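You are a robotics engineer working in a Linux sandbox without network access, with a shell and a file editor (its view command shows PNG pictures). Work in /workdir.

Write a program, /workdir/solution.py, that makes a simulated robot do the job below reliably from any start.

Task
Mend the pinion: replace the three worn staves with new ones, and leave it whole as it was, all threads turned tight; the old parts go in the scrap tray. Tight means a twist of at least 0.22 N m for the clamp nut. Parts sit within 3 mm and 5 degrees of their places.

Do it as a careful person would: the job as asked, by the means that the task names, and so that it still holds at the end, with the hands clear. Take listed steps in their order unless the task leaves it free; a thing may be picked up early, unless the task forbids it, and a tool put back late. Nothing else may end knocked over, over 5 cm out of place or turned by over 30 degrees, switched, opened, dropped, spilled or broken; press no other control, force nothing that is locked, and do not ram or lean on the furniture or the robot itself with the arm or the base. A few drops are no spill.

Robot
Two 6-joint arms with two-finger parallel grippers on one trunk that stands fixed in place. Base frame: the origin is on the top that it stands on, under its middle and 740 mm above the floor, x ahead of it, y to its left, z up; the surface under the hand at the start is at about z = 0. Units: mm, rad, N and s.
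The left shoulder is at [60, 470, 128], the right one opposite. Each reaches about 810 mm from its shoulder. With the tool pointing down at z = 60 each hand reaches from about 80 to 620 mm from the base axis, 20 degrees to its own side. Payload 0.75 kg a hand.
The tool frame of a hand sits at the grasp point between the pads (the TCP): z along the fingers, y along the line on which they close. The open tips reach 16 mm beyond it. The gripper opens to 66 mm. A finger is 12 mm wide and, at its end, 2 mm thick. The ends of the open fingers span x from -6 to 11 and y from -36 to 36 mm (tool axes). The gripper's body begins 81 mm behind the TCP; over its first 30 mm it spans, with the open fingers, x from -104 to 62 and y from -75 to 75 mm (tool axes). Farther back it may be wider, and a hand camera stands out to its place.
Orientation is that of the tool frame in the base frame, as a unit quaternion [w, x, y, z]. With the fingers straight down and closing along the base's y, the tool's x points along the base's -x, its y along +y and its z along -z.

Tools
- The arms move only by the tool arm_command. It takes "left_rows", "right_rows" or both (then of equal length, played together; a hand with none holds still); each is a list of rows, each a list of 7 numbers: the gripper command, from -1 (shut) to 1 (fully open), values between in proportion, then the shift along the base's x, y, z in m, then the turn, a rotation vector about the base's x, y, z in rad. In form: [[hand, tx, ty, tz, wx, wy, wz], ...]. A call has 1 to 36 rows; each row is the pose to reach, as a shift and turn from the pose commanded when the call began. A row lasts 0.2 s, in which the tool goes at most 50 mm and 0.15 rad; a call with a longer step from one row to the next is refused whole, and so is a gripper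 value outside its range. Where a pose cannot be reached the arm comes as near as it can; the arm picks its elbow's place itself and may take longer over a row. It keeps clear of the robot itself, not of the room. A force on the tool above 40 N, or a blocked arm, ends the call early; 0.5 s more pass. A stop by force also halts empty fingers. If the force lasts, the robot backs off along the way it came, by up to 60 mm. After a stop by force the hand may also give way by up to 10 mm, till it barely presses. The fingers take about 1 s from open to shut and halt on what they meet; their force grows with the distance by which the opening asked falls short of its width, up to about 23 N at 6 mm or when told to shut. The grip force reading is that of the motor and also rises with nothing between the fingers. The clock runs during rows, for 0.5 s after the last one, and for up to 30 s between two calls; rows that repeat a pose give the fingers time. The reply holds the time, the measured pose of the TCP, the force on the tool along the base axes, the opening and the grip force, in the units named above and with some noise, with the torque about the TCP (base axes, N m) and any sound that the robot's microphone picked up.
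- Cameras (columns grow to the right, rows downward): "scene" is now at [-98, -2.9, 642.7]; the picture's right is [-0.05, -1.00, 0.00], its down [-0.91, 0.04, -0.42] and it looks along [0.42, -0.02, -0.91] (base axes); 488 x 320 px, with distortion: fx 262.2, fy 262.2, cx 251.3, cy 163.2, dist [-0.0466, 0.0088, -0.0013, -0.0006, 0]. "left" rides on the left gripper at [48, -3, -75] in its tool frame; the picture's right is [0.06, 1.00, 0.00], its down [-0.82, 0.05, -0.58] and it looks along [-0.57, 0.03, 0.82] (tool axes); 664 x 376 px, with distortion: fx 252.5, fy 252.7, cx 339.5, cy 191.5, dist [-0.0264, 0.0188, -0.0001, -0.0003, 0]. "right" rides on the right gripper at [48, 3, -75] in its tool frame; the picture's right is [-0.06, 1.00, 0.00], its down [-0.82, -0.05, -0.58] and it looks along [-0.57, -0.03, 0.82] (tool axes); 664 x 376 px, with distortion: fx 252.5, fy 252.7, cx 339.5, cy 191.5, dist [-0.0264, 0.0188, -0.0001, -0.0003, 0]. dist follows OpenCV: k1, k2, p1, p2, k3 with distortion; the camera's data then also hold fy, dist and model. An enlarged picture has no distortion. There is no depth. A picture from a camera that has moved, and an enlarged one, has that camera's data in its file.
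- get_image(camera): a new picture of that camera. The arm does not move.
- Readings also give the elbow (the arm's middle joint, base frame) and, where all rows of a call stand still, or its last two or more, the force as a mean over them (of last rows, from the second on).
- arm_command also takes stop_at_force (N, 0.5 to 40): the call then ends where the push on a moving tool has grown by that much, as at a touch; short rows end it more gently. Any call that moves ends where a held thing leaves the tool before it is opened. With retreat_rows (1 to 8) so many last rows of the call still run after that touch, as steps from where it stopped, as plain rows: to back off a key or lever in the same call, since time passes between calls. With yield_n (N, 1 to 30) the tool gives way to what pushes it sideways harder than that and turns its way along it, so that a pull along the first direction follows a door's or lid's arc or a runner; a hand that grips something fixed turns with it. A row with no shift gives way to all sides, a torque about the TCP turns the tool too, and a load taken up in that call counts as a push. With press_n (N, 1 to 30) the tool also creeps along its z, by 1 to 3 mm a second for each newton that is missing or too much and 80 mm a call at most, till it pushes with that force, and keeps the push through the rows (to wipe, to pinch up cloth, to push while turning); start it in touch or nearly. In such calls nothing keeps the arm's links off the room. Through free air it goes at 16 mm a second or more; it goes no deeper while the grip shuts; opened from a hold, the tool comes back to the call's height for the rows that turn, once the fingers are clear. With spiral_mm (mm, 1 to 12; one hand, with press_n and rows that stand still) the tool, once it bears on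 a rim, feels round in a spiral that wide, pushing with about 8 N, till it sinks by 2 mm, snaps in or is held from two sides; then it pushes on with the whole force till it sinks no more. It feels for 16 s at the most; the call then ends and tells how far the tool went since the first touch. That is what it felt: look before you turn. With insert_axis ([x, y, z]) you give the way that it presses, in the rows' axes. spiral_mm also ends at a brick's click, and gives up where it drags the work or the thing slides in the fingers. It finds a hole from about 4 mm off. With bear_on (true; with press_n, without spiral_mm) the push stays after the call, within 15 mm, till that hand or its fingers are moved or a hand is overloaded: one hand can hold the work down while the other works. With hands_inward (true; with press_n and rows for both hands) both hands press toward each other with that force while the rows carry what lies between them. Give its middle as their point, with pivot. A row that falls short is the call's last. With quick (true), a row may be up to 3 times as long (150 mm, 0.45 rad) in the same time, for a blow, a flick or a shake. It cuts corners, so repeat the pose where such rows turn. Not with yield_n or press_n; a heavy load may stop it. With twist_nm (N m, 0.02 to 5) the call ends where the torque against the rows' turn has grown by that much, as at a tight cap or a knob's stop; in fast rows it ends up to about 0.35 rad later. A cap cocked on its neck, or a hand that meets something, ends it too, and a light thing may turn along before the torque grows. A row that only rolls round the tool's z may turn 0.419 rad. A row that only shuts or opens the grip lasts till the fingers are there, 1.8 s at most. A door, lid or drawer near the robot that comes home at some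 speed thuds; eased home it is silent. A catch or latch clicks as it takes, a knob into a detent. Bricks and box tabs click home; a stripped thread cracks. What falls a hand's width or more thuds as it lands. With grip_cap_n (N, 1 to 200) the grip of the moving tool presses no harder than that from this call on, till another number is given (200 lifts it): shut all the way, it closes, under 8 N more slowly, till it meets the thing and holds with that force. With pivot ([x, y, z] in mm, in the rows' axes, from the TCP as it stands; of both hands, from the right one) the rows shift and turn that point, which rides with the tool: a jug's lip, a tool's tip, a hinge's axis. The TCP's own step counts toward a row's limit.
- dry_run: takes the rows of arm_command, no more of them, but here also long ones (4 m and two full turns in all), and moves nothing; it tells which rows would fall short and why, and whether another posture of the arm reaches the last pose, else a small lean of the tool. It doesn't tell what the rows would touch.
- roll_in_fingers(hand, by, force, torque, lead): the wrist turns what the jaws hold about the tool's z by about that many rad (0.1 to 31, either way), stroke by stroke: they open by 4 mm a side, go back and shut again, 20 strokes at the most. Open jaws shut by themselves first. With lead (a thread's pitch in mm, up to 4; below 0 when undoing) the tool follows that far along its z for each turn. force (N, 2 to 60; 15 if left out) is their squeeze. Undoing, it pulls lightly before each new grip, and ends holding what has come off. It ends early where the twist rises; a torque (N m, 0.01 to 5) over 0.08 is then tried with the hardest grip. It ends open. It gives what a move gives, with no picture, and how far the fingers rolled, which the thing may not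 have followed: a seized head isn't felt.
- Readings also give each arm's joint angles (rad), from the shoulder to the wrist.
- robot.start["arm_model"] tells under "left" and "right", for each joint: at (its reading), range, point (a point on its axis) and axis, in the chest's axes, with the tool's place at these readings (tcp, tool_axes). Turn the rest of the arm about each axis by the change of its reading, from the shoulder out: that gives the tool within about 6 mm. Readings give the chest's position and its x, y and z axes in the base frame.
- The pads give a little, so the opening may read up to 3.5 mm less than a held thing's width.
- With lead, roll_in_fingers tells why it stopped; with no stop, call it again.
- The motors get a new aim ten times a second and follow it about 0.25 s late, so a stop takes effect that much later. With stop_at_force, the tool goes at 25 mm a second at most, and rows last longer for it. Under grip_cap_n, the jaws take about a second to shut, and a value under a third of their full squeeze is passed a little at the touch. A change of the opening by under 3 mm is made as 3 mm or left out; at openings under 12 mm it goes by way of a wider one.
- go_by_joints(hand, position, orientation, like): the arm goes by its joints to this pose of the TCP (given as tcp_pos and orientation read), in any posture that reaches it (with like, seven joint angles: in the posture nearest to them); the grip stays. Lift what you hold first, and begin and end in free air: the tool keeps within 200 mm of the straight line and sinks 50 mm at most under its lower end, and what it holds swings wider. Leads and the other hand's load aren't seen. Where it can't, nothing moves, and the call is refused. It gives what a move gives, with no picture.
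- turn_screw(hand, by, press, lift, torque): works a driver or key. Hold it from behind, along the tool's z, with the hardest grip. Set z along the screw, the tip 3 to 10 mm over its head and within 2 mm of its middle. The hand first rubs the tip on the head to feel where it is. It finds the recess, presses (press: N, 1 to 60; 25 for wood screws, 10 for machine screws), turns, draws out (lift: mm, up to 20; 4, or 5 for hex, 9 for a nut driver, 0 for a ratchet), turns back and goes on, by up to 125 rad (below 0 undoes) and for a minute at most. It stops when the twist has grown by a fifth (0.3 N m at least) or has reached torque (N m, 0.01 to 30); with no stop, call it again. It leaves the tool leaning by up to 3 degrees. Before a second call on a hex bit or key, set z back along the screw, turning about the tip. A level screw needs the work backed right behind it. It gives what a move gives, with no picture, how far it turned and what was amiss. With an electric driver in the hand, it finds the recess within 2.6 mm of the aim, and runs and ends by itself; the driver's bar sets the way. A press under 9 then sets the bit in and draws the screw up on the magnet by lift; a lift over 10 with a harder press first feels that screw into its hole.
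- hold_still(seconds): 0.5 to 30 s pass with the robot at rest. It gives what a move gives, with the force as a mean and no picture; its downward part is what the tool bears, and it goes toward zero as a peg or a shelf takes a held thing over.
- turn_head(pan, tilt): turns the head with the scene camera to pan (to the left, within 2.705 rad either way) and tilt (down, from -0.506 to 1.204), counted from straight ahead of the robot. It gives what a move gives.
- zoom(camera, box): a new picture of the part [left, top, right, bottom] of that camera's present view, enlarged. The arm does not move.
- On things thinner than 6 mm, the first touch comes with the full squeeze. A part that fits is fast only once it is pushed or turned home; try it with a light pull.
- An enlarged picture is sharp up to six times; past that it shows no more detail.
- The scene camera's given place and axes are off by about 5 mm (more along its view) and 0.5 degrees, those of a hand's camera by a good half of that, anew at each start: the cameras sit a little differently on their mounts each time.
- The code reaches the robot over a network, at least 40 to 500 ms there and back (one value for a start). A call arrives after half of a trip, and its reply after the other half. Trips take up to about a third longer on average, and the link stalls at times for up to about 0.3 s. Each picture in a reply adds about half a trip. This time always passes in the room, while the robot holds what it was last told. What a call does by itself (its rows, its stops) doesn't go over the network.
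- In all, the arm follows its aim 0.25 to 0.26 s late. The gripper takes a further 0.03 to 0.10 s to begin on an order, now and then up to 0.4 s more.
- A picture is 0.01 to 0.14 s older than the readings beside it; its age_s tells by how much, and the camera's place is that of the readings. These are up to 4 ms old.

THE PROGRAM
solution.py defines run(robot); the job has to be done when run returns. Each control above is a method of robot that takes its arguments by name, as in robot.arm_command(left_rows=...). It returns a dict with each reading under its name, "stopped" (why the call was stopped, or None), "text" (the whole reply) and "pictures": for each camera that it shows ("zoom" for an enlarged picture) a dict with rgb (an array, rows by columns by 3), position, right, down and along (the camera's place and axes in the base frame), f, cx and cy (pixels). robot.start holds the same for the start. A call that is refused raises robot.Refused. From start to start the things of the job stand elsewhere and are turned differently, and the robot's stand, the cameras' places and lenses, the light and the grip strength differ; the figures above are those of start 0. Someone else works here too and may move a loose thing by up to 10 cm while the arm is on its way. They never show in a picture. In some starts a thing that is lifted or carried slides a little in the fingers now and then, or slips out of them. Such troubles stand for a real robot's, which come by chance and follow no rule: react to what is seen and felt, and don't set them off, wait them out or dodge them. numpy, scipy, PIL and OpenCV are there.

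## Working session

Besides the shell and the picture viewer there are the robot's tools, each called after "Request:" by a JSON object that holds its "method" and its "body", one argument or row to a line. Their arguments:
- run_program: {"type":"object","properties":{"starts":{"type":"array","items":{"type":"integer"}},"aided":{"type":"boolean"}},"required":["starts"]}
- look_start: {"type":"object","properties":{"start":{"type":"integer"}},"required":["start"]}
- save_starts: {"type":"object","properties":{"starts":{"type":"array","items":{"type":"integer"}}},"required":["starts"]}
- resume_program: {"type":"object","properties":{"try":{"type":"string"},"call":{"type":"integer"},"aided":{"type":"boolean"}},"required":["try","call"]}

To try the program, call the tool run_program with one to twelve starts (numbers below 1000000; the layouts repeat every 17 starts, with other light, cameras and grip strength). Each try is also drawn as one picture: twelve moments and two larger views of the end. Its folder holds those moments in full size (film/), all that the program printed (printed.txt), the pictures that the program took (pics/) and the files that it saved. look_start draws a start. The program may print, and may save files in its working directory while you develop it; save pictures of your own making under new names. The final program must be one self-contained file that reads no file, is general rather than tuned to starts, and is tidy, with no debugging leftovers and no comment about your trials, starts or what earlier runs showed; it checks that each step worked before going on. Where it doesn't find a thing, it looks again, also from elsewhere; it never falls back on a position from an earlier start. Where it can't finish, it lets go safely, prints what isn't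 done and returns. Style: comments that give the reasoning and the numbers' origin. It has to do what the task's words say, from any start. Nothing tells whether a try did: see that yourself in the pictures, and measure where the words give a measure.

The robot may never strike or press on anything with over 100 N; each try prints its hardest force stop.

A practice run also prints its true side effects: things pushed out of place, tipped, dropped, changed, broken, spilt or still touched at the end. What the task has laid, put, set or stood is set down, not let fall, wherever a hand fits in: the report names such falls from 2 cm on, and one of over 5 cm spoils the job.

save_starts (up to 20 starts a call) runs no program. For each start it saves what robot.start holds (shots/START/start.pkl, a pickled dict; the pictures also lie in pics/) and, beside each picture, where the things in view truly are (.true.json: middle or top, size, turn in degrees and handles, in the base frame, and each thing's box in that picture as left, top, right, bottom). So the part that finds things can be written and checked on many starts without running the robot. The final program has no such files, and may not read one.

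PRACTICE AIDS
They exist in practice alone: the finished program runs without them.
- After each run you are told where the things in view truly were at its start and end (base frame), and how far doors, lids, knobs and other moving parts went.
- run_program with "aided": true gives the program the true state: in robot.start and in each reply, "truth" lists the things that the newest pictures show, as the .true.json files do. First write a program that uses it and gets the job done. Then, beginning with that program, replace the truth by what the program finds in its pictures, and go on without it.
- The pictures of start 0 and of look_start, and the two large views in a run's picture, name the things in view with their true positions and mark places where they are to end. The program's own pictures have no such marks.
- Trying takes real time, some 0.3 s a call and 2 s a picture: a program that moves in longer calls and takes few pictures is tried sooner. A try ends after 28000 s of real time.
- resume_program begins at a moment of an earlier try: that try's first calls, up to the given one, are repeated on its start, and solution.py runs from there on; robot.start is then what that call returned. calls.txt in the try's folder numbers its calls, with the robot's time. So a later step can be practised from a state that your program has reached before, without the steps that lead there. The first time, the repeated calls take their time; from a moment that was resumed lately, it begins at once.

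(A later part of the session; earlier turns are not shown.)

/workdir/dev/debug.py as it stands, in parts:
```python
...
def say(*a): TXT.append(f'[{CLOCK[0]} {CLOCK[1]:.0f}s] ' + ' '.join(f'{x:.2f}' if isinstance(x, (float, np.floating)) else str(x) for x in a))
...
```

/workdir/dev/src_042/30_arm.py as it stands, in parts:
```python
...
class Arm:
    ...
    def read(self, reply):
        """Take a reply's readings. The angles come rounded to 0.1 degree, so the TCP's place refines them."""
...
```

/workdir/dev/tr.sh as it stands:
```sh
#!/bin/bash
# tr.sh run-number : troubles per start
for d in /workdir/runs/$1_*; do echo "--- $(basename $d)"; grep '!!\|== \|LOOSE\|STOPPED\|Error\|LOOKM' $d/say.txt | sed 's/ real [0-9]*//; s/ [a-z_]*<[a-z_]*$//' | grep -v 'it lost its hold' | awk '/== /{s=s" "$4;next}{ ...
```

Request:
{"method": "run_program", "body": {
  "starts": [51,52,53,54,55,56,57,58,59,60,61,62]
}}

```text
start 51: the program ran to its end; ended at 1172 s after 514 calls; force stops 0; side effects: none; picture: runs/043_start51/film.png
truly, at the start (base frame, mm): pale stave middle [298.0, 333.0, 54.0], turned -94.0 degrees; pale stave middle [230.0, 75.0, 76.0], turned -90.0 degrees; pale stave middle [294.0, 273.0, 54.0], turned -94.0 degrees; pale stave middle [160.0, 75.0, 76.0], turned -90.0 degrees; pale stave middle [290.0, 213.0, 54.0], turned -94.0 degrees; pale stave middle [160.0, 5.0, 76.0], turned -90.0 degrees; top disc middle [195.0, 40.0, 133.0], turned -90.0 degrees; clamp nut middle [195.0, 40.0, 165.0], turned -90.0 degrees; worn stave middle [145.0, 40.0, 76.0], turned -90.0 degrees; scrap top [234.0, -188.0, 4.0], turned -118.0 degrees; stave rack middle [294.0, 273.0, 8.0], turned -94.0 degrees; lantern leaflet middle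 [459.0, -210.0, 133.0], turned -90.0 degrees; scrap tray middle [234.0, -188.0, 18.0], turned -118.0 degrees
truly, at the end (base frame, mm): pale stave middle [195.0, -10.0, 76.0], turned -90.0 degrees; pale stave middle [230.0, 5.0, 76.0], turned 31.0 degrees; pale stave middle [245.0, 40.0, 76.0], turned -90.0 degrees; pale stave middle [230.0, 75.0, 76.0], turned -90.0 degrees; pale stave middle [145.0, 40.0, 76.0], turned -96.0 degrees; pale stave middle [160.0, 75.0, 76.0], turned -90.0 degrees; pale stave middle [195.0, 90.0, 76.0], turned -175.0 degrees; pale stave middle [160.0, 5.0, 76.0], turned -90.0 degrees; top disc middle [195.0, 40.0, 133.0], turned -89.0 degrees; clamp nut middle [195.0, 40.0, 165.0], turned -16.0 degrees; worn stave middle [239.0, -184.0, 14.0], turned 152.0 degrees; worn stave middle [266.0, -200.0, 14.0], turned 152.0 degrees; worn stave middle [211.0, -174.0, 14.0], turned -28.0 degrees; scrap top [235.0, -187.0, 4.0], turned -118.0 degrees; stave rack middle [294.0, 273.0, 8.0], turned -94.0 degrees; lantern leaflet middle [459.0, -210.0, 133.0], turned -90.0 degrees
The pinion is mended.

start 52: the program ran to its end; ended at 1153 s after 557 calls; force stops 0; side effects: none; picture: runs/043_start52/film.png
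truly, at the start (base frame, mm): pale stave middle [245.0, -60.0, 76.0], turned -90.0 degrees; pale stave middle [402.0, 280.0, 54.0], turned -108.0 degrees; pale stave middle [280.0, 25.0, 76.0], turned -90.0 degrees; pale stave middle [384.0, 223.0, 54.0], turned -108.0 degrees; pale stave middle [210.0, 25.0, 76.0], turned -90.0 degrees; pale stave middle [365.0, 166.0, 54.0], turned -108.0 degrees; pale stave middle [210.0, -45.0, 76.0], turned -90.0 degrees; top disc middle [245.0, -10.0, 133.0], turned -90.0 degrees; clamp nut middle [245.0, -10.0, 165.0], turned -90.0 degrees; worn stave middle [280.0, -45.0, 76.0], turned -90.0 degrees; worn stave middle [245.0, 40.0, 76.0], turned -90.0 degrees; worn stave middle [195.0, -10.0, 76.0], turned -90.0 degrees; scrap top [218.0, -265.0, 4.0], turned -106.0 degrees; scrap tray middle [218.0, -265.0, 18.0], turned -106.0 degrees; stave rack middle [384.0, 223.0, 8.0], turned -108.0 degrees; lantern leaflet middle [510.0, -273.0, 133.0], turned -101.0 degrees
truly, at the end (base frame, mm): pale stave middle [245.0, -60.0, 76.0], turned -90.0 degrees; pale stave middle [281.0, -45.0, 76.0], turned 53.0 degrees; pale stave middle [295.0, -10.0, 76.0], turned -90.0 degrees; pale stave middle [280.0, 25.0, 76.0], turned -90.0 degrees; pale stave middle [195.0, -10.0, 76.0], turned -105.0 degrees; pale stave middle [210.0, 26.0, 76.0], turned -90.0 degrees; pale stave middle [245.0, 40.0, 76.0], turned 165.0 degrees; pale stave middle [210.0, -45.0, 76.0], turned -90.0 degrees; top disc middle [245.0, -10.0, 133.0], turned -90.0 degrees; clamp nut middle [245.0, -10.0, 165.0], turned -124.0 degrees; worn stave middle [217.0, -260.0, 14.0], turned 75.0 degrees; worn stave middle [203.0, -302.0, 14.0], turned -106.0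 degrees; worn stave middle [229.0, -216.0, 14.0], turned -106.0 degrees; scrap top [220.0, -265.0, 4.0], turned -105.0 degrees; lantern leaflet middle [510.0, -273.0, 133.0], turned -101.0 degrees; scrap tray middle [220.0, -265.0, 18.0], turned -105.0 degrees
The pinion is mended.

start 53: the program ran to its end; ended at 1221 s after 521 calls; force stops 0; side effects: none; picture: runs/043_start53/film.png
truly, at the start (base frame, mm): pale stave middle [121.0, 337.0, 54.0], turned -83.0 degrees; pale stave middle [128.0, 277.0, 54.0], turned -83.0 degrees; pale stave middle [110.0, 75.0, 76.0], turned -90.0 degrees; pale stave middle [135.0, 217.0, 54.0], turned -83.0 degrees; pale stave middle [110.0, 5.0, 76.0], turned -90.0 degrees; top disc middle [145.0, 40.0, 133.0], turned -90.0 degrees; clamp nut middle [145.0, 40.0, 165.0], turned -90.0 degrees; worn stave middle [95.0, 40.0, 76.0], turned -90.0 degrees; scrap top [152.0, -180.0, 4.0], turned -126.0 degrees; stave rack middle [128.0, 277.0, 8.0], turned -83.0 degrees; lantern leaflet middle [401.0, -137.0, 133.0], turned -96.0 degrees
truly, at the end (base frame, mm): pale stave middle [145.0, -10.0, 76.0], turned -90.0 degrees; pale stave middle [145.0, 90.0, 76.0], turned -149.0 degrees; pale stave middle [195.0, 40.0, 76.0], turned -90.0 degrees; pale stave middle [180.0, 75.0, 76.0], turned -90.0 degrees; pale stave middle [95.0, 40.0, 76.0], turned -70.0 degrees; pale stave middle [110.0, 75.0, 76.0], turned -90.0 degrees; pale stave middle [180.0, 4.0, 76.0], turned 85.0 degrees; pale stave middle [110.0, 5.0, 76.0], turned -90.0 degrees; top disc middle [145.0, 40.0, 133.0], turned -90.0 degrees; clamp nut middle [145.0, 40.0, 165.0], turned -15.0 degrees; worn stave middle [153.0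, -171.0, 14.0], turned 144.0 degrees; worn stave middle [179.0, -191.0, 14.0], turned 144.0 degrees; worn stave middle [127.0, -155.0, 14.0], turned -35.0 degrees; scrap top [157.0, -170.0, 4.0], turned -126.0 degrees; lantern leaflet middle [401.0, -137.0, 133.0], turned -96.0 degrees; stave rack middle [128.0, 279.0, 8.0], turned -83.0 degrees
The pinion is mended.

start 54: the program ran to its end; ended at 1110 s after 520 calls; force stops 0; side effects: none; picture: runs/043_start54/film.png
truly, at the start (base frame, mm): pale stave middle [354.0, 307.0, 54.0], turned -95.0 degrees; pale stave middle [230.0, 75.0, 76.0], turned -90.0 degrees; pale stave middle [349.0, 247.0, 54.0], turned -95.0 degrees; pale stave middle [160.0, 75.0, 76.0], turned -90.0 degrees; pale stave middle [344.0, 187.0, 54.0], turned -95.0 degrees; pale stave middle [160.0, 5.0, 76.0], turned -90.0 degrees; top disc middle [195.0, 40.0, 133.0], turned -90.0 degrees; clamp nut middle [195.0, 40.0, 165.0], turned -90.0 degrees; worn stave middle [145.0, 40.0, 76.0], turned -90.0 degrees; scrap top [164.0, -217.0, 4.0], turned -60.0 degrees; stave rack middle [349.0, 247.0, 8.0], turned -95.0 degrees; scrap tray middle [164.0, -217.0, 18.0], turned -60.0 degrees
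truly, at the end (base frame, mm): pale stave middle [195.0, -10.0, 76.0], turned -90.0 degrees; pale stave middle [195.0, 90.0, 76.0], turned 168.0 degrees; pale stave middle [245.0, 40.0, 76.0], turned -90.0 degrees; pale stave middle [230.0, 75.0, 76.0], turned -90.0 degrees; pale stave middle [145.0, 40.0, 76.0], turned -95.0 degrees; pale stave middle [160.0, 75.0, 76.0], turned -90.0 degrees; pale stave middle [230.0, 4.0, 76.0], turned 49.0 degrees; pale stave middle [160.0, 5.0, 76.0], turned -90.0 degrees; top disc middle [195.0, 40.0, 133.0], turned -90.0 degrees; clamp nut middle [195.0, 40.0, 165.0], turned -9.0 degrees; worn stave middle [159.0, -207.0, 14.0], turned 31.0 degrees; worn stave middle [186.0, -194.0, 14.0], turned -149.0 degrees; worn stave middle [132.0, -223.0, 14.0], turned -149.0 degrees; scrap top [164.0, -217.0, 4.0], turned -60.0 degrees; stave rack middle [349.0, 247.0, 8.0], turned -95.0 degrees; scrap tray middle [164.0, -217.0, 18.0], turned -60.0 degrees
The pinion is mended.

start 55: the program ran to its end; ended at 1304 s after 550 calls; force stops 0; side effects: none; picture: runs/043_start55/film.png
truly, at the start (base frame, mm): pale stave middle [245.0, -10.0, 76.0], turned -90.0 degrees; pale stave middle [376.0, 271.0, 54.0], turned -59.0 degrees; pale stave middle [280.0, 75.0, 76.0], turned -90.0 degrees; pale stave middle [407.0, 219.0, 54.0], turned -59.0 degrees; pale stave middle [210.0, 75.0, 76.0], turned -90.0 degrees; pale stave middle [438.0, 168.0, 54.0], turned -59.0 degrees; pale stave middle [210.0, 5.0, 76.0], turned -90.0 degrees; top disc middle [245.0, 40.0, 133.0], turned -90.0 degrees; clamp nut middle [245.0, 40.0, 165.0], turned -90.0 degrees; worn stave middle [280.0, 5.0, 76.0], turned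 -90.0 degrees; worn stave middle [245.0, 90.0, 76.0], turned -90.0 degrees; worn stave middle [195.0, 40.0, 76.0], turned -90.0 degrees; scrap top [289.0, -172.0, 4.0], turned -59.0 degrees; scrap tray middle [289.0, -172.0, 18.0], turned -59.0 degrees; stave rack middle [407.0, 219.0, 8.0], turned -59.0 degrees; lantern leaflet middle [536.0, -228.0, 133.0], turned -100.0 degrees
truly, at the end (base frame, mm): pale stave middle [245.0, -10.0, 76.0], turned -90.0 degrees; pale stave middle [245.0, 90.0, 76.0], turned -150.0 degrees; pale stave middle [295.0, 40.0, 76.0], turned -90.0 degrees; pale stave middle [280.0, 75.0, 76.0], turned -90.0 degrees; pale stave middle [196.0, 40.0, 76.0], turned -48.0 degrees; pale stave middle [210.0, 75.0, 76.0], turned -90.0 degrees; pale stave middle [280.0, 4.0, 76.0], turned 87.0 degrees; pale stave middle [210.0, 5.0, 76.0], turned -90.0 degrees; top disc middle [245.0, 40.0, 133.0], turned -90.0 degrees; clamp nut middle [245.0, 40.0, 165.0], turned -6.0 degrees; worn stave middle [288.0, -170.0, 14.0], turned 30.0 degrees; worn stave middle [315.0, -152.0, 14.0], turned -149.0 degrees; worn stave middle [263.0, -183.0, 14.0], turned -150.0 degrees; scrap top [289.0, -172.0, 4.0], turned -59.0 degrees; stave rack middle [405.0, 221.0, 8.0], turned -59.0 degrees; lantern leaflet middle [536.0, -228.0, 133.0], turned -100.0 degrees
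The pinion is mended.

start 56: the program ran to its end; ended at 1220 s after 540 calls; force stops 0; side effects: none; picture: runs/043_start56/film.png
truly, at the start (base frame, mm): pale stave middle [245.0, -60.0, 76.0], turned -90.0 degrees; pale stave middle [196.0, 330.0, 54.0], turned -112.0 degrees; pale stave middle [280.0, 25.0, 76.0], turned -90.0 degrees; pale stave middle [174.0, 275.0, 54.0], turned -112.0 degrees; pale stave middle [210.0, 25.0, 76.0], turned -90.0 degrees; pale stave middle [152.0, 219.0, 54.0], turned -112.0 degrees; pale stave middle [210.0, -45.0, 76.0], turned -90.0 degrees; top disc middle [245.0, -10.0, 133.0], turned -90.0 degrees; clamp nut middle [245.0, -10.0, 165.0], turned -90.0 degrees; worn stave middle [280.0, -45.0, 76.0], turned -90.0 degrees; worn stave middle [245.0, 40.0, 76.0], turned -90.0 degrees; worn stave middle [195.0, -10.0, 76.0], turned -90.0 degrees; scrap top [300.0, -205.0, 4.0], turned -105.0 degrees; scrap tray middle [300.0, -205.0, 18.0], turned -105.0 degrees; stave rack middle [174.0, 275.0, 8.0], turned -112.0 degrees; lantern leaflet middle [544.0, -191.0, 133.0], turned -91.0 degrees
truly, at the end (base frame, mm): pale stave middle [245.0, -60.0, 76.0], turned -90.0 degrees; pale stave middle [281.0, -46.0, 76.0], turned 53.0 degrees; pale stave middle [295.0, -10.0, 76.0], turned -90.0 degrees; pale stave middle [280.0, 25.0, 76.0], turned -90.0 degrees; pale stave middle [195.0, -10.0, 76.0], turned -95.0 degrees; pale stave middle [210.0, 25.0, 76.0], turned -90.0 degrees; pale stave middle [245.0, 40.0, 76.0], turned -170.0 degrees; pale stave middle [210.0, -45.0, 76.0], turned -90.0 degrees; top disc middle [245.0, -10.0, 133.0], turned -90.0 degrees; clamp nut middle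 [245.0, -10.0, 165.0], turned -126.0 degrees; worn stave middle [301.0, -205.0, 14.0], turned 165.0 degrees; worn stave middle [331.0, -215.0, 14.0], turned -16.0 degrees; worn stave middle [272.0, -197.0, 14.0], turned -15.0 degrees; scrap top [301.0, -202.0, 4.0], turned -105.0 degrees; stave rack middle [174.0, 275.0, 8.0], turned -112.0 degrees; scrap tray middle [301.0, -202.0, 18.0], turned -105.0 degrees
The pinion is mended.

start 57: the program ran to its end; ended at 1068 s after 464 calls; force stops 0; side effects: none; picture: runs/043_start57/film.png
truly, at the start (base frame, mm): pale stave middle [114.0, 330.0, 54.0], turned -68.0 degrees; pale stave middle [230.0, 75.0, 76.0], turned -90.0 degrees; pale stave middle [137.0, 274.0, 54.0], turned -68.0 degrees; pale stave middle [160.0, 75.0, 76.0], turned -90.0 degrees; pale stave middle [160.0, 219.0, 54.0], turned -68.0 degrees; pale stave middle [160.0, 5.0, 76.0], turned -90.0 degrees; top disc middle [195.0, 40.0, 133.0], turned -90.0 degrees; clamp nut middle [195.0, 40.0, 165.0], turned -90.0 degrees; worn stave middle [230.0, 5.0, 76.0], turned -90.0 degrees; worn stave middle [145.0, 40.0, 76.0], turned -90.0 degrees; scrap top [213.0, -235.0, 4.0], turned -75.0 degrees; stave rack middle [137.0, 274.0, 8.0], turned -68.0 degrees; scrap tray middle [213.0, -235.0, 18.0], turned -75.0 degrees; lantern leaflet middle [453.0, -101.0, 133.0], turned -91.0 degrees
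truly, at the end (base frame, mm): pale stave middle [195.0, -10.0, 76.0], turned -90.0 degrees; pale stave middle [195.0, 90.0, 76.0], turned -132.0 degrees; pale stave middle [245.0, 40.0, 76.0], turned -90.0 degrees; pale stave middle [230.0, 75.0, 76.0], turned -90.0 degrees; pale stave middle [145.0, 40.0, 76.0], turned -42.0 degrees; pale stave middle [160.0, 76.0, 76.0], turned -90.0 degrees; pale stave middle [231.0, 4.0, 76.0], turned 90.0 degrees; pale stave middle [160.0, 5.0, 76.0], turned -90.0 degrees; top disc middle [195.0, 40.0, 133.0], turned -90.0 degrees; clamp nut middle [195.0, 40.0, 165.0], turned -13.0 degrees; worn stave middle [210.0, -231.0, 14.0], turned 105.0 degrees; worn stave middle [222.0, -274.0, 14.0], turned -75.0 degrees; worn stave middle [197.0, -187.0, 14.0], turned -75.0 degrees; scrap top [214.0, -235.0, 4.0], turned -75.0 degrees; scrap tray middle [214.0, -235.0, 18.0], turned -75.0 degrees; stave rack middle [136.0, 275.0, 8.0], turned -68.0 degrees
The pinion is mended.

start 58: the program ran to its end; ended at 1164 s after 476 calls; force stops 0; side effects: none; picture: runs/043_start58/film.png
truly, at the start (base frame, mm): pale stave middle [122.0, 299.0, 54.0], turned -55.0 degrees; pale stave middle [230.0, 75.0, 76.0], turned -90.0 degrees; pale stave middle [157.0, 250.0, 54.0], turned -55.0 degrees; pale stave middle [160.0, 75.0, 76.0], turned -90.0 degrees; pale stave middle [191.0, 201.0, 54.0], turned -55.0 degrees; pale stave middle [160.0, 5.0, 76.0], turned -90.0 degrees; top disc middle [195.0, 40.0, 133.0], turned -90.0 degrees; clamp nut middle [195.0, 40.0, 165.0], turned -90.0 degrees; worn stave middle [230.0, 5.0, 76.0], turned -90.0 degrees; worn stave middle [145.0, 40.0, 76.0], turned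 -90.0 degrees; scrap top [253.0, -251.0, 4.0], turned -74.0 degrees; stave rack middle [157.0, 250.0, 8.0], turned -55.0 degrees; scrap tray middle [253.0, -251.0, 18.0], turned -74.0 degrees; lantern leaflet middle [474.0, -215.0, 133.0], turned -94.0 degrees
truly, at the end (base frame, mm): pale stave middle [195.0, -10.0, 76.0], turned -90.0 degrees; pale stave middle [196.0, 90.0, 76.0], turned -105.0 degrees; pale stave middle [245.0, 40.0, 76.0], turned -90.0 degrees; pale stave middle [230.0, 75.0, 76.0], turned -90.0 degrees; pale stave middle [145.0, 40.0, 76.0], turned -28.0 degrees; pale stave middle [160.0, 75.0, 76.0], turned -90.0 degrees; pale stave middle [230.0, 5.0, 76.0], turned 105.0 degrees; pale stave middle [160.0, 5.0, 76.0], turned -90.0 degrees; top disc middle [195.0, 40.0, 133.0], turned -90.0 degrees; clamp nut middle [195.0, 40.0, 165.0], turned -9.0 degrees; worn stave middle [250.0, -247.0, 14.0], turned 107.0 degrees; worn stave middle [261.0, -293.0, 14.0], turned 106.0 degrees; worn stave middle [238.0, -203.0, 14.0], turned -73.0 degrees; scrap top [255.0, -250.0, 4.0], turned -74.0 degrees; scrap tray middle [255.0, -250.0, 18.0], turned -74.0 degrees; lantern leaflet middle [474.0, -215.0, 133.0], turned -94.0 degrees
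The pinion is mended.

start 59: the program ran to its end; ended at 1228 s after 505 calls; force stops 0; side effects: none; picture: runs/043_start59/film.png
truly, at the start (base frame, mm): pale stave middle [245.0, -10.0, 76.0], turned -90.0 degrees; pale stave middle [133.0, 230.0, 54.0], turned -89.0 degrees; pale stave middle [280.0, 75.0, 76.0], turned -90.0 degrees; pale stave middle [134.0, 170.0, 54.0], turned -89.0 degrees; pale stave middle [210.0, 75.0, 76.0], turned -90.0 degrees; pale stave middle [135.0, 110.0, 54.0], turned -89.0 degrees; pale stave middle [210.0, 5.0, 76.0], turned -90.0 degrees; top disc middle [245.0, 40.0, 133.0], turned -90.0 degrees; clamp nut middle [245.0, 40.0, 165.0], turned -90.0 degrees; worn stave middle [280.0, 5.0, 76.0], turned -90.0 degrees; worn stave middle [245.0, 90.0, 76.0], turned -90.0 degrees; worn stave middle [195.0, 40.0, 76.0], turned -90.0 degrees; scrap top [221.0, -259.0, 4.0], turned -113.0 degrees; stave rack middle [134.0, 170.0, 8.0], turned -89.0 degrees; scrap tray middle [221.0, -259.0, 18.0], turned -113.0 degrees; lantern leaflet middle [533.0, -158.0, 133.0], turned -80.0 degrees
truly, at the end (base frame, mm): pale stave middle [245.0, -10.0, 76.0], turned -90.0 degrees; pale stave middle [245.0, 90.0, 76.0], turned -145.0 degrees; pale stave middle [295.0, 40.0, 76.0], turned -90.0 degrees; pale stave middle [280.0, 75.0, 76.0], turned -90.0 degrees; pale stave middle [195.0, 40.0, 76.0], turned -52.0 degrees; pale stave middle [210.0, 75.0, 76.0], turned -90.0 degrees; pale stave middle [281.0, 5.0, 76.0], turned 90.0 degrees; pale stave middle [210.0, 5.0, 76.0], turned -90.0 degrees; top disc middle [245.0, 40.0, 133.0], turned -90.0 degrees; clamp nut middle [245.0, 40.0, 165.0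], turned -6.0 degrees; worn stave middle [225.0, -253.0, 14.0], turned 156.0 degrees; worn stave middle [253.0, -271.0, 14.0], turned 157.0 degrees; worn stave middle [198.0, -240.0, 14.0], turned -23.0 degrees; scrap top [223.0, -255.0, 4.0], turned -113.0 degrees; scrap tray middle [223.0, -255.0, 18.0], turned -113.0 degrees; lantern leaflet middle [533.0, -158.0, 133.0], turned -80.0 degrees
The pinion is mended.

start 60: the program ran to its end; ended at 1182 s after 561 calls; force stops 0; side effects: none; picture: runs/043_start60/film.png
truly, at the start (base frame, mm): pale stave middle [295.0, -60.0, 76.0], turned -90.0 degrees; pale stave middle [228.0, 289.0, 54.0], turned -114.0 degrees; pale stave middle [330.0, 25.0, 76.0], turned -90.0 degrees; pale stave middle [203.0, 234.0, 54.0], turned -114.0 degrees; pale stave middle [260.0, 25.0, 76.0], turned -90.0 degrees; pale stave middle [179.0, 179.0, 54.0], turned -114.0 degrees; pale stave middle [260.0, -45.0, 76.0], turned -90.0 degrees; top disc middle [295.0, -10.0, 133.0], turned -90.0 degrees; clamp nut middle [295.0, -10.0, 165.0], turned -90.0 degrees; worn stave middle [330.0, -45.0, 76.0], turned -90.0 degrees; worn stave middle [295.0, 40.0, 76.0], turned -90.0 degrees; worn stave middle [245.0, -10.0, 76.0], turned -90.0 degrees; scrap top [257.0, -291.0, 4.0], turned -87.0 degrees; stave rack middle [203.0, 234.0, 8.0], turned -114.0 degrees; scrap tray middle [257.0, -291.0, 18.0], turned -87.0 degrees; lantern leaflet middle [582.0, -183.0, 133.0], turned -88.0 degrees
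truly, at the end (base frame, mm): pale stave middle [295.0, -60.0, 76.0], turned -90.0 degrees; pale stave middle [331.0, -45.0, 76.0], turned 29.0 degrees; pale stave middle [330.0, 25.0, 76.0], turned -90.0 degrees; pale stave middle [245.0, -10.0, 76.0], turned -94.0 degrees; pale stave middle [260.0, 25.0, 76.0], turned -90.0 degrees; pale stave middle [295.0, 40.0, 76.0], turned -175.0 degrees; pale stave middle [260.0, -45.0, 76.0], turned -90.0 degrees; top disc middle [295.0, -10.0, 133.0], turned -90.0 degrees; clamp nut middle [295.0, -10.0, 165.0], turned 52.0 degrees; worn stave middle [260.0, -286.0, 14.0], turned 93.0 degrees; worn stave middle [254.0, -331.0, 14.0], turned -87.0 degrees; worn stave middle [257.0, -239.0, 14.0], turned -87.0 degrees; scrap top [262.0, -289.0, 4.0], turned -87.0 degrees; scrap tray middle [262.0, -289.0, 18.0], turned -87.0 degrees; stave rack middle [203.0, 235.0, 8.0], turned -114.0 degrees; lantern leaflet middle [582.0, -183.0, 133.0], turned -88.0 degrees
The pinion is mended.

start 61: the program ran to its end; ended at 1124 s after 528 calls; force stops 0; side effects: none; picture: runs/043_start61/film.png
truly, at the start (base frame, mm): pale stave middle [291.0, 316.0, 54.0], turned -103.0 degrees; pale stave middle [230.0, 75.0, 76.0], turned -90.0 degrees; pale stave middle [277.0, 257.0, 54.0], turned -103.0 degrees; pale stave middle [160.0, 75.0, 76.0], turned -90.0 degrees; pale stave middle [264.0, 199.0, 54.0], turned -103.0 degrees; pale stave middle [160.0, 5.0, 76.0], turned -90.0 degrees; top disc middle [195.0, 40.0, 133.0], turned -90.0 degrees; clamp nut middle [195.0, 40.0, 165.0], turned -90.0 degrees; worn stave middle [230.0, 5.0, 76.0], turned -90.0 degrees; worn stave middle [145.0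, 40.0, 76.0], turned -90.0 degrees; scrap top [197.0, -220.0, 4.0], turned -103.0 degrees; stave rack middle [277.0, 257.0, 8.0], turned -103.0 degrees; lantern leaflet middle [501.0, -204.0, 133.0], turned -92.0 degrees; scrap tray middle [197.0, -220.0, 18.0], turned -103.0 degrees
truly, at the end (base frame, mm): pale stave middle [195.0, -10.0, 76.0], turned -90.0 degrees; pale stave middle [231.0, 4.0, 76.0], turned 29.0 degrees; pale stave middle [245.0, 40.0, 76.0], turned -90.0 degrees; pale stave middle [230.0, 75.0, 76.0], turned -90.0 degrees; pale stave middle [145.0, 40.0, 76.0], turned -101.0 degrees; pale stave middle [160.0, 75.0, 76.0], turned -90.0 degrees; pale stave middle [195.0, 90.0, 76.0], turned 179.0 degrees; pale stave middle [160.0, 5.0, 76.0], turned -90.0 degrees; top disc middle [195.0, 40.0, 133.0], turned -90.0 degrees; clamp nut middle [195.0, 40.0, 165.0], turned -11.0 degrees; worn stave middle [196.0, -217.0, 14.0], turned 77.0 degrees; worn stave middle [187.0, -260.0, 14.0], turned -103.0 degrees; worn stave middle [205.0, -171.0, 14.0], turned -103.0 degrees; scrap top [199.0, -219.0, 4.0], turned -103.0 degrees; stave rack middle [276.0, 258.0, 8.0], turned -103.0 degrees; scrap tray middle [199.0, -219.0, 18.0], turned -103.0 degrees
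The pinion is mended.

start 62: the program ran to its end; ended at 1075 s after 522 calls; force stops 0; side effects: none; picture: runs/043_start62/film.png
truly, at the start (base frame, mm): pale stave middle [245.0, -60.0, 76.0], turned -90.0 degrees; pale stave middle [277.0, 354.0, 54.0], turned -103.0 degrees; pale stave middle [280.0, 25.0, 76.0], turned -90.0 degrees; pale stave middle [263.0, 296.0, 54.0], turned -103.0 degrees; pale stave middle [210.0, 25.0, 76.0], turned -90.0 degrees; pale stave middle [249.0, 238.0, 54.0], turned -103.0 degrees; pale stave middle [210.0, -45.0, 76.0], turned -90.0 degrees; top disc middle [245.0, -10.0, 133.0], turned -90.0 degrees; clamp nut middle [245.0, -10.0, 165.0], turned -90.0 degrees; worn stave middle [280.0, -45.0, 76.0], turned -90.0 degrees; worn stave middle [245.0, 40.0, 76.0], turned -90.0 degrees; worn stave middle [195.0, -10.0, 76.0], turned -90.0 degrees; scrap top [294.0, -250.0, 4.0], turned -86.0 degrees; scrap tray middle [294.0, -250.0, 18.0], turned -86.0 degrees; stave rack middle [263.0, 296.0, 8.0], turned -103.0 degrees; lantern leaflet middle [493.0, -291.0, 133.0], turned -90.0 degrees
truly, at the end (base frame, mm): pale stave middle [245.0, -60.0, 76.0], turned -90.0 degrees; pale stave middle [280.0, -46.0, 76.0], turned 22.0 degrees; pale stave middle [295.0, -10.0, 76.0], turned -90.0 degrees; pale stave middle [280.0, 25.0, 76.0], turned -90.0 degrees; pale stave middle [195.0, -10.0, 76.0], turned -103.0 degrees; pale stave middle [210.0, 25.0, 76.0], turned -90.0 degrees; pale stave middle [245.0, 40.0, 76.0], turned 177.0 degrees; pale stave middle [210.0, -45.0, 76.0], turned -90.0 degrees; top disc middle [245.0, -10.0, 133.0], turned -91.0 degrees; clamp nut middle [245.0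, -10.0, 165.0], turned -139.0 degrees; worn stave middle [295.0, -251.0, 14.0], turned 94.0 degrees; worn stave middle [295.0, -296.0, 14.0], turned -86.0 degrees; worn stave middle [292.0, -205.0, 14.0], turned -85.0 degrees; scrap top [296.0, -250.0, 4.0], turned -85.0 degrees; stave rack middle [262.0, 297.0, 8.0], turned -104.0 degrees; lantern leaflet middle [493.0, -291.0, 133.0], turned -90.0 degrees
The pinion is mended.
```

```bash
cd /workdir && dev/tr.sh 043 | grep -v '^ == survey nut_off disc_off find_worn scrap scrap scrap renew renew renew disc_on nut_on tighten let_go$'
```

```text
--- 043_start51
--- 043_start52
 == survey nut_off disc_off find_worn scrap scrap scrap renew renew renew
[287 693s] !! Mishap the stave has missed its hole in the opened pinion
 == disc_on nut_on tighten let_go
--- 043_start53
--- 043_start54
--- 043_start55
 == survey nut_off disc_off find_worn scrap scrap scrap renew renew
[261 728s] !! Mishap the stave does not go into its hole in the opened pinion
 == renew disc_on nut_on tighten let_go
--- 043_start56
--- 043_start57
--- 043_start58
 == survey nut_off disc_off find_worn scrap scrap scrap renew renew
[268 690s] !! Mishap the stave does not go into its hole in the opened pinion
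 == renew disc_on nut_on tighten let_go
--- 043_start59
--- 043_start60
--- 043_start61
--- 043_start62
```

```bash
cd /workdir && sed -n '/^\[27[6-9] /,/^\[29[6-9] /p' runs/043_start52/say.txt | cut -c1-150 | head -34; echo; sed -n '/^\[25[3-9] /,/^\[262 /p' runs/043_start55/say.txt | cut -c1-150 | head -10;  echo; sed -n '/^\[26[0-9] /,/^\[269 /p' runs/043_start58/say.txt | cut -c1-150 | head -12
```

```text
[276 675s]   l.travel (2) insert pos [263.4 -39.8 150. ] lag [-3.4 -0.1 -0.4] w 18.20 tz 0.06 
[277 675s] FIT see_held<_g [3.09 0.31 8.59] moved [ 0.31  0.31 -7.37] [-0.21  0.09 -0.01] share 0.84 n 62
[277 675s] HELD [-3.39  0.6  88.04] [0.52 5.32 0.  ]
[277 675s] FIT see<insert [235.39  -6.1   -0.74] moved [-1.11 -0.33 -0.74] [ 0.01  0.3  -0.07] share 0.85 n 206
[283 688s]   l.place (6) insert pos [266.7 -40.6 132.1] lag [ 0.2 -0.2  0. ] w 18.20 tz 0.00 
[284 690s]   l.glide (1) insert pos [266.  -39.  121.2] lag [-0.2  1.   3.2] w 18.20 tz 0.01 
[285 692s]   l.glide (1) insert pos [266.1 -39.4 116.9] lag [-0.2  0.5  5.9] w 18.20 tz 0.05 
[286 693s]   l.ease (1) insert pos [266.3 -40.4 122.9] lag [ 0.  -0.4  7. ] w 18.20 tz 0.08 
[287 693s] FIT see_held<_g [3.14 0.01 8.58] moved [ 0.42  0.01 -7.38] [0.23 0.52 0.01] share 0.91 n 68
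[287 693s] HELD [-3.03  0.29 88.68] [0.3 4.8 0. ]
[287 693s] !! Mishap the stave has missed its hole in the opened pinion insert<renew
[289 698s]   l.glide (1) come_clear pos [266.1 -40.3 145.9] lag [-0.2 -0.3  0. ] w 18.20 tz -0.01 
[289 698s] GRIP best_grip<grip_in_cage left [268.75 -38.17 114.61] side -45.14 lean -5.73 room 1.77
[289 698s] GRIP best_grip<grip_in_cage left [267.64 -39.52 114.51] side -22.22 lean -7.10 room 3.21
[290 702s]   l.travel (1) insert pos [267.1 -39.5 149.1] lag [-0.6  0.2 -2.5] w 18.20 tz -0.02 
[291 702s] FIT see_held<_g [ 3.86 -0.01  7.36] moved [ 0.98 -0.01 -8.62] [ 0.02 -0.17  0.01] share 0.80 n 59
[291 702s] HELD [-2.91  0.26 88.02] [0.28 4.98 0.  ]
[291 702s] FIT see<insert [235.75  -5.98  -0.7 ] moved [-0.75 -0.21 -0.7 ] [ 0.04  0.3  -0.12] share 0.86 n 190
[297 714s]   l.place (6) insert pos [265.7 -39.2 130.8] lag [-0.4  0.3 -0.5] w 18.20 tz 0.01 

[253 703s]   l.place (2) take pos [420.9 220.7 124.1] lag [-0.   0.1 -0.4] w 25.40 tz 0.03 
[254 706s]   l.lower (1) take pos [421.6 219.8  93.6] lag [ 0.6 -0.8  0.4] w 25.40 tz -0.01 
[255 708s]   l.fingers 0 (1) seize pos [422.3 219.6  93.7] lag [ 1.3 -1.   0.5] w 18.60 tz 0.02 
[256 711s]   l.lift 25.00 (1) draw pos [421.6 220.1 117.1] lag [ 0.6 -0.4 -1.1] w 18.60 tz -0.06 
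[256 711s] GRIP best_grip<grip_in_cage left [209.87  40.28 115.18] side 179.90 lean 3.11 room 2.59
[257 718s]   l.travel (1) insert pos [211.4  38.6 149.9] lag [ 0.1 -2.4 -0.7] w 18.30 tz 0.07 
[258 718s] FIT see_held<_g [3.08 0.83 8.17] moved [-0.89  0.83 -7.81] [-0.22  0.28  0.03] share 0.95 n 69
[258 718s] HELD [ 9.19  1.13 87.44] [ 0.66 -3.39  0.  ]
[258 718s] FIT see<insert [257.41  40.9   -0.38] moved [ 0.6   0.7  -0.38] [ 0.27 -0.26  0.04] share 0.93 n 182
[259 721s]   l.place (1) insert pos [210.9  40.8 131.4] lag [0. 0. 0.] w 18.30 tz 0.02 

[260 670s] FIT see_held<_g [3.49 0.32 8.1 ] moved [-0.38  0.32 -7.89] [ 0.48  0.09 -0.03] share 0.88 n 65
[260 670s] HELD [ 7.17 -0.32 85.54] [-0.42 -2.99  0.  ]
[260 670s] FIT see<insert [191.12  39.07  -0.17] moved [-1.1  -0.33 -0.17] [0.03 0.31 0.02] share 0.92 n 176
[266 683s]   l.place (6) insert pos [145.2  39.3 131.5] lag [0.5 0.2 0.2] w 18.30 tz 0.04 
[267 686s]   l.glide (1) insert pos [145.1  35.1 123.4] lag [ 1.2 -3.6  6.5] w 18.30 tz 0.06 
[268 690s]   l.jiggle (1) insert pos [145.1  35.3 123.2] lag [ 1.1 -3.4  6.3] w 18.30 tz -0.03 
[268 690s] !! Mishap the stave does not go into its hole in the opened pinion insert<renew
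[270 694s]   l.glide (1) come_clear pos [144.3  36.8 145.9] lag [ 0.3 -1.8 -1. ] w 18.30 tz 0.05 
[270 694s] GRIP best_grip<grip_in_cage left [145.31  39.35 115.16] side -179.95 lean 2.86 room 2.56
[270 694s] GRIP best_grip<grip_in_cage left [145.3   39.35 115.17] side -179.95 lean 2.99 room 2.58
[271 700s]   l.travel (1) insert pos [142.9  37.1 148.6] lag [-2.1 -2.  -0.2] w 18.30 tz 0.06 
[272 700s] FIT see_held<_g [ 3.36 -0.08  7.89] moved [-0.57 -0.08 -8.1 ] [-1.13  0.25  0.06] share 0.89 n 66
```

```bash
cd /workdir && cat > dev/ins.py <<'EOF'
"""lateral lag after the first glide of each insertion"""
import re, sys, glob, numpy as np
rows = []
for run in sys.argv[1:]:
    for d in sorted(glob.glob(f'runs/{run}_start*')):
        L = open(d + '/say.txt').read().splitlines()
        for i, l in enumerate(L):
            if re.search(r'\.place \(\d+\) insert', l):
                nums = lambda s, key: np.array(re.search(key + r' \[([^\]]*)\]', s).group(1).split(), float)
                seq = []
                for m in L[i + 1:i + 6]:
                    if ' insert pos' in m and re.search(r'\.(glide|jiggle|lift|ease)', m): seq.append((re.search(r'\.(\w+)', m.split(']')[1]).group(1), nums(m, 'lag')))
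                    else: break
                print(d[5:], nums(l, 'pos').round(), re.search(r'\((\d+)\)', l).group(1), nums(l, 'lag'), ' '.join(f'{n[0]}{v}' for n, v in seq[:3]))
EOF
python3 dev/ins.py 042 043 | sort -k3,4 | cut -c1-170
```

```text
043_start57 [227.   1. 132.] 2 [-0.  -0.1 -0. ] g[ 1.  -1.5 -1.4] g[ 0.9 -1.8  4.2] e[ 1.2 -1.6  2.5]
042_start44 [235.   2. 130.] 4 [-0.  -0.1 -0.5] g[-0.2  0.8 -1.4] g[-0.   0.5  4.4] e[ 0.5 -0.3  3.3]
042_start46 [328.   3. 132.] 3 [ 0.1 -0.1  0.3] g[0.3 0.4 0.9] g[ 0.7 -0.4  4.1] e[ 0.8 -0.4  3.7]
042_start49 [235.   4. 131.] 1 [0. 0. 0.] g[ 0.7 -0.1  0.7] g[ 1.3 -0.5  4.4] e[0.8 0.2 2.6]
043_start61 [237.   4. 133.] 3 [-0.2  0.   0.3] g[ 1.1 -0.6 -0.2] g[ 1.  -0.6  4.8] e[ 1.3 -0.7  3.8]
043_start58 [221.   6. 130.] 6 [-1.  -0.3 -0.1] g[1.3 0.  0.7] g[ 1.3 -0.3  4.8] e[ 0.8 -0.1  1.4]
042_start47 [233.   6. 133.] 4 [-0.  -0.1  0.4] g[ 1.  -2.   1.1] g[ 1.3 -1.9  5. ] e[ 1.4 -2.5  4.6]
043_start59 [277.   7. 131.] 6 [-0.   0.1  0.3] g[ 0.2 -0.3 -0.4] g[ 0.8 -1.4  4.6] e[ 1.3 -1.9  2.7]
043_start55 [290.   8. 131.] 5 [ 0.2 -0.1  0.1] g[ 1.1 -1.  -0.5] g[ 1.2 -1.3  4.9] e[ 1.2 -0.8  2.1]
043_start51 [225.   9. 130.] 6 [-0.  -0.2 -0.1] g[0.  0.  1.7] g[ 0.7 -0.9  4.6] e[ 0.1 -0.3  1.4]
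042_start41 [234.   9. 131.] 4 [0.2 0.2 0.1] g[ 0.3  0.1 -0.2] g[ 1.2 -0.5  4.9] e[ 1.  -0.8  2.8]
043_start53 [184.  -0. 132.] 4 [-0.   0.2  0. ] g[ 0.2 -0.9  0.1] g[ 0.5 -1.   4.2] e[ 0.8 -1.1  1.3]
042_start40 [229.  -2. 131.] 6 [0.  0.1 0. ] g[ 0.1  0.1 -0.1] g[ 0.4 -0.9  4.4] e[ 0.6 -1.4  3.4]
043_start52 [189.  -4. 131.] 6 [-0.3  0.2 -0. ] g[ 0.3 -1.3 -0.1] g[ 0.4 -0.7  3.8] e[ 0.2 -1.4  2.8]
043_start56 [203.  -9. 133.] 6 [-0.7  0.6  0.2] g[ 0.5  0.1 -0.3] g[ 0.4 -0.8  3.7] e[ 0.  -0.9  2. ]
042_start48 [327.  10. 137.] 6 [-0.7  0.2  0.9] g[-0.2 -0.1  0.4] g[ 0.2 -0.9  4. ] e[ 0.4 -1.   1.4]
042_start38 [278.  13. 132.] 6 [-0.4 -0.   0.2] g[ 1.4 -1.  -0.8] g[0.6 0.2 4.5] e[ 1.  -0.3  4.3]
043_start54 [228.  15. 130.] 4 [-0.3  0.  -0.1] g[ 0.5 -0.   0.3] g[ 2.  -1.   4.7] e[ 1.9 -1.2  3.3]
042_start42 [286.  16. 130.] 6 [-0.   0.6 -0.2] g[ 0.8  0.3 -0.4] g[ 1.8 -1.1  4.5] e[ 1.3 -0.9  2.2]
042_start39 [248.  30. 131.] 4 [-0.2  0.1 -0.2] g[ 0.1 -1.2 -0.4] g[ 0.1 -1.5  4.4] e[ 0.6 -2.2  3.6]
042_start40 [150.  30. 131.] 2 [ 0.   0.1 -0.1] g[-0.  -0.1 -0.2] g[ 0.2 -1.1  3.8] e[ 0.2 -1.3  1. ]
043_start53 [105.  33. 132.] 6 [-0.1  0.7  0.1] g[ 0.  -1.  -0.5] g[-0.  -1.1  3.3] e[-0.3 -1.1  1.1]
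043_start57 [148.  34. 131.] 1 [0. 0. 0.] g[-0.3 -0.2 -0.8] g[-0.2 -0.2  3.7] e[-0.4 -0.7  2.3]
043_start60 [293.  34. 131.] 6 [0.1 0.8 0. ] g[ 0.3 -2.1  1. ] g[ 0.2 -2.   3.9] e[ 0.5 -2.   2.1]
042_start45 [246.  35. 131.] 6 [ 0.5 -0.5 -0.2] g[ 0.  -0.2  0.3] g[0.1 0.  3.6] e[-0.2  0.5  1.4]
043_start62 [247.  35. 132.] 3 [ 0.  -0.2  0.2] g[ 0.9 -1.1  0.1] g[ 1.2 -1.5  4.1] e[ 0.5 -0.5  1.4]
042_start46 [250.  35. 133.] 4 [0.  0.  0.4] g[ 0.5 -0.1  0.4] g[ 0.7 -0.8  3.7] e[ 0.6 -1.   2. ]
042_start44 [155.  37. 131.] 6 [ 0.   0.4 -0.4] g[ 0.4 -0.1  0.5] g[ 0.7 -1.3  3.2] e[ 0.7 -1.2  1.2]
043_start56 [252.  37. 133.] 6 [-0.2  0.3  0.2] g[ 0.   0.5 -1.4] g[ 0.9 -1.4  3.4] e[ 0.9 -1.9  3.2]
043_start61 [158.  38. 131.] 2 [-0.1 -0.1  0.1] g[-0.1  0.3 -0.3] g[ 0.5 -0.8  3.3] e[-0.  -0.6  1.4]
042_start49 [155.  38. 133.] 6 [0.4 0.7 0.1] g[ 0.8 -0.3  0.4] g[ 1.2 -0.9  2.7] e[ 1.2 -1.   1.1]
043_start58 [142.  39. 131.] 6 [-0.7 -0.1 -0.1] g[0.5 0.  0.3] g[0.5 0.3 3.1] e[ 0.5 -0.1  1.4]
043_start58 [145.  39. 132.] 6 [0.5 0.2 0.2] g[ 1.2 -3.6  6.5] j[ 1.1 -3.4  6.3]
043_start55 [211.  40. 132.] 1 [0. 0. 0.] g[ 0.7 -1.1  4.3] j[ 0.4 -0.3  1.5] g[ 0.4 -0.9  3.1]
043_start59 [194.  40. 134.] 6 [-0.3 -0.1  0.5] g[ 0.6  0.1 -0.5] g[ 0.7 -0.5  3.2] e[ 0.5 -0.9  2.2]
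043_start55 [211.  41. 131.] 1 [0. 0. 0.] g[ 0.2 -2.9  6.2] j[ 0.2 -2.8  6.1]
042_start47 [153.  41. 132.] 4 [ 0.  -0.   0.3] g[-0.   0.  -0.6] g[ 0.6 -0.7  3.9] e[ 0.5 -0.7  1.2]
042_start48 [250.  41. 132.] 6 [-0.1 -0.7 -0.1] g[-0.4 -0.   0.4] g[ 0.2 -0.3  3.5] e[ 0.1 -0.8  2. ]
042_start41 [153.  41. 133.] 3 [-0.  -0.1 -0. ] g[ 0.1 -0.1 -1. ] g[ 0.4 -1.3  3.6] e[ 0.3 -1.2  1.6]
043_start52 [237.  41. 135.] 4 [-0.1  0.   0.1] g[ 0.2 -0.7  0.2] g[ 0.4 -0.9  4.1] e[ 0.4 -1.3  2.7]
043_start51 [148.  42. 133.] 4 [ 0.2 -0.1  0.1] g[ 0.7 -0.2  1.2] g[ 1.1 -0.2  3.5] e[ 1.1 -0.3  2.7]
042_start38 [198.  45. 132.] 3 [0.1 0.2 0.2] g[-0.6 -0.6  0.4] g[-0.8 -1.2  3.7] e[-0.7 -1.1  1.1]
042_start42 [206.  47. 130.] 2 [ 0.3 -0.1 -0.3] g[-0.  -0.6  0.5] g[ 0.1 -0.6  3.6] e[ 0.2 -0.9  3.3]
043_start54 [147.  47. 132.] 3 [0.1 0.1 0.2] g[-0.2 -1.3 -0.6] g[-0.3 -1.1  3.3] e[-0.1 -1.1  1.1]
042_start40 [198.  78. 132.] 6 [0.  0.  0.2] g[-0.6 -0.1  0.3] g[-0.3 -2.2  4.2] e[-0.5 -2.   1.1]
042_start44 [202.  81. 130.] 6 [-0.1 -0.5 -1. ] g[ 0.1 -0.6  0.9] g[ 0.6 -1.1  3.8] e[ 0.5 -0.9  1.8]
043_start53 [151.  81. 131.] 6 [ 0.   0.2 -0.3] g[-0.1 -1.5 -0.8] g[-0.5 -1.8  3.6] e[-0.3 -1.7  1.1]
043_start57 [196.  81. 131.] 3 [0.1 0.2 0. ] g[ 0.3 -0.4 -0. ] g[ 0.5 -1.3  3.3] e[ 0.2 -1.4  1.2]
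042_start46 [296.  82. 131.] 3 [-0.2 -0.2 -0.4] g[ 1.1 -1.4  1.5] g[ 1.3 -1.9  3.9] e[ 1.2 -1.6  1.2]
042_start49 [200.  83. 133.] 6 [-0.3 -0.3 -0.1] g[ 0.5 -0.3  0.6] g[ 0.4 -1.1  4.2] e[-0.  -0.9  1.1]
043_start58 [191.  84. 135.] 6 [-0.4 -1.  -0.1] g[ 0.1 -1.1  0.3] g[ 0.3 -2.2  4. ] e[ 0.8 -2.1  1.1]
043_start61 [206.  86. 132.] 6 [ 0.1  0.2 -0.1] g[-0.2 -1.4 -0.6] g[ 0.3 -1.6  4.1] e[-0.  -2.   1.7]
043_start59 [245.  86. 133.] 6 [ 0.3  0.1 -0.2] g[-0.   0.6 -0.2] g[ 0.3 -0.   3.5] e[ 0.3 -0.   1.7]
042_start47 [200.  87. 133.] 6 [-0.2 -0.5  0.1] g[-0.4  0.2 -1. ] g[-0.1 -2.   3.9] e[-0.1 -1.4  1.7]
042_start48 [296.  88. 130.] 6 [-0.2 -0.2  0.1] g[ 0.6 -1.1 -0.2] g[ 1.1 -1.8  3.6] e[ 1.1 -1.9  1. ]
042_start41 [201.  88. 133.] 6 [ 0.3 -0.3  0.4] g[-0.1 -0.6  0. ] g[-0.4 -1.2  3.9] e[-0.5 -1.2  1.1]
043_start51 [193.  88. 133.] 1 [0. 0. 0.] g[ 0.3 -2.1 -0.4] g[ 0.  -2.7  3.5] e[-0.1 -2.   0.9]
043_start55 [256.  88. 134.] 1 [0. 0. 0.] g[ 1.3 -0.8  0.6] g[ 1.2 -0.9  3.5] e[ 1.1 -0.7  1.2]
042_start38 [246.  92. 133.] 3 [0.3 0.  0.2] g[ 0.5 -1.7  4.7] j[-0.1 -0.5  0.2] g[ 0.6 -1.4  4.2]
042_start42 [253.  93. 131.] 6 [-0.1 -0.2 -0.3] g[ 0.3 -0.3  0.9] g[ 0.6 -2.1  4.5] e[ 1.1 -2.4  1.5]
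043_start54 [196.  93. 132.] 1 [0. 0. 0.] g[-0.  -0.5 -0. ] g[ 0.4 -0.9  4.2] e[-0.1 -0.9  1.1]
042_start45 [199. -11. 132.] 3 [-0.  -0.1 -0.1] g[ 0.3 -1.3 -0.2] g[ 0.8 -1.3  3.6] e[ 0.9 -1.3  0.9]
043_start62 [203. -11. 133.] 2 [ 0.1 -0.1  0. ] g[ 0.9 -0.9 -0.8] g[ 0.8 -0.6  3.1] e[ 0.5 -0.6  1.8]
042_start39 [200. -16. 131.] 4 [-0.2 -0.   0.1] g[ 0.9 -1.7  6.9] j[ 1.5 -3.8  6.9]
042_start39 [200. -16. 132.] 2 [-0.1  0.1  0.3] g[ 0.4 -0.4 -0.5] g[ 1.3 -0.9  3.3] e[ 1.3 -0.8  1.2]
043_start60 [248. -16. 133.] 6 [ 0.5 -0.2  0.5] g[ 0.2 -0.2 -2.5] g[ 0.4 -0.3  3.7] e[ 0.4 -0.6  1.5]
042_start50 [302. -17. 132.] 6 [-0.3 -0.2  0.2] g[ 0.3 -1.3  1.5] g[ 0.2 -2.2  3.9] e[ 0.5 -3.2  4. ]
043_start52 [266. -39. 131.] 6 [-0.4  0.3 -0.5] g[ 0.2 -0.5  0.4] g[-0.   0.2  4.6] e[-0.   0.   5.8]
043_start52 [267. -41. 132.] 6 [ 0.2 -0.2  0. ] g[-0.2  1.   3.2] g[-0.2  0.5  5.9] e[ 0.  -0.4  7. ]
043_start62 [281. -43. 129.] 6 [ 0.  -0.3 -0.7] g[ 0.6 -0.9 -0.2] g[ 0.8 -1.3  4. ] e[ 0.9 -1.1  4.3]
042_start45 [276. -43. 132.] 6 [-0.   0.2  0.4] g[ 0.4 -0.3  2.9] g[ 0.2 -0.1  5.3] e[0.2 0.2 3.7]
043_start56 [284. -45. 131.] 6 [ 0.2 -0.3  0.4] g[-0.2  0.3  1.5] g[ 1.  -0.4  4.2] e[ 1.3 -0.5  4.5]
043_start60 [325. -46. 130.] 6 [-0.   0.1 -0.6] g[ 0.5 -0.5  0.1] g[ 1.2 -1.6  4.3] e[ 1.1 -1.   1.8]
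042_start39 [278. -51. 132.] 6 [-1.2  0.2  0.2] g[ 0.3  0.1 -0.4] g[0.3 0.4 4.2] e[ 0.4 -0.5  1.9]
042_start50 [254. -66. 134.] 6 [ 0.1 -0.2  0.9] g[-0.  -0.5  1.5] g[ 0.1 -0.6  3.7] e[ 0.1 -0.8  2.6]
042_start50 [334. -93. 131.] 6 [-0.   0.6 -0.6] g[ 0.9 -0.1  0.2] g[ 1.2 -0.4  2.8] e[ 0.4 -0.5  3.7]
```

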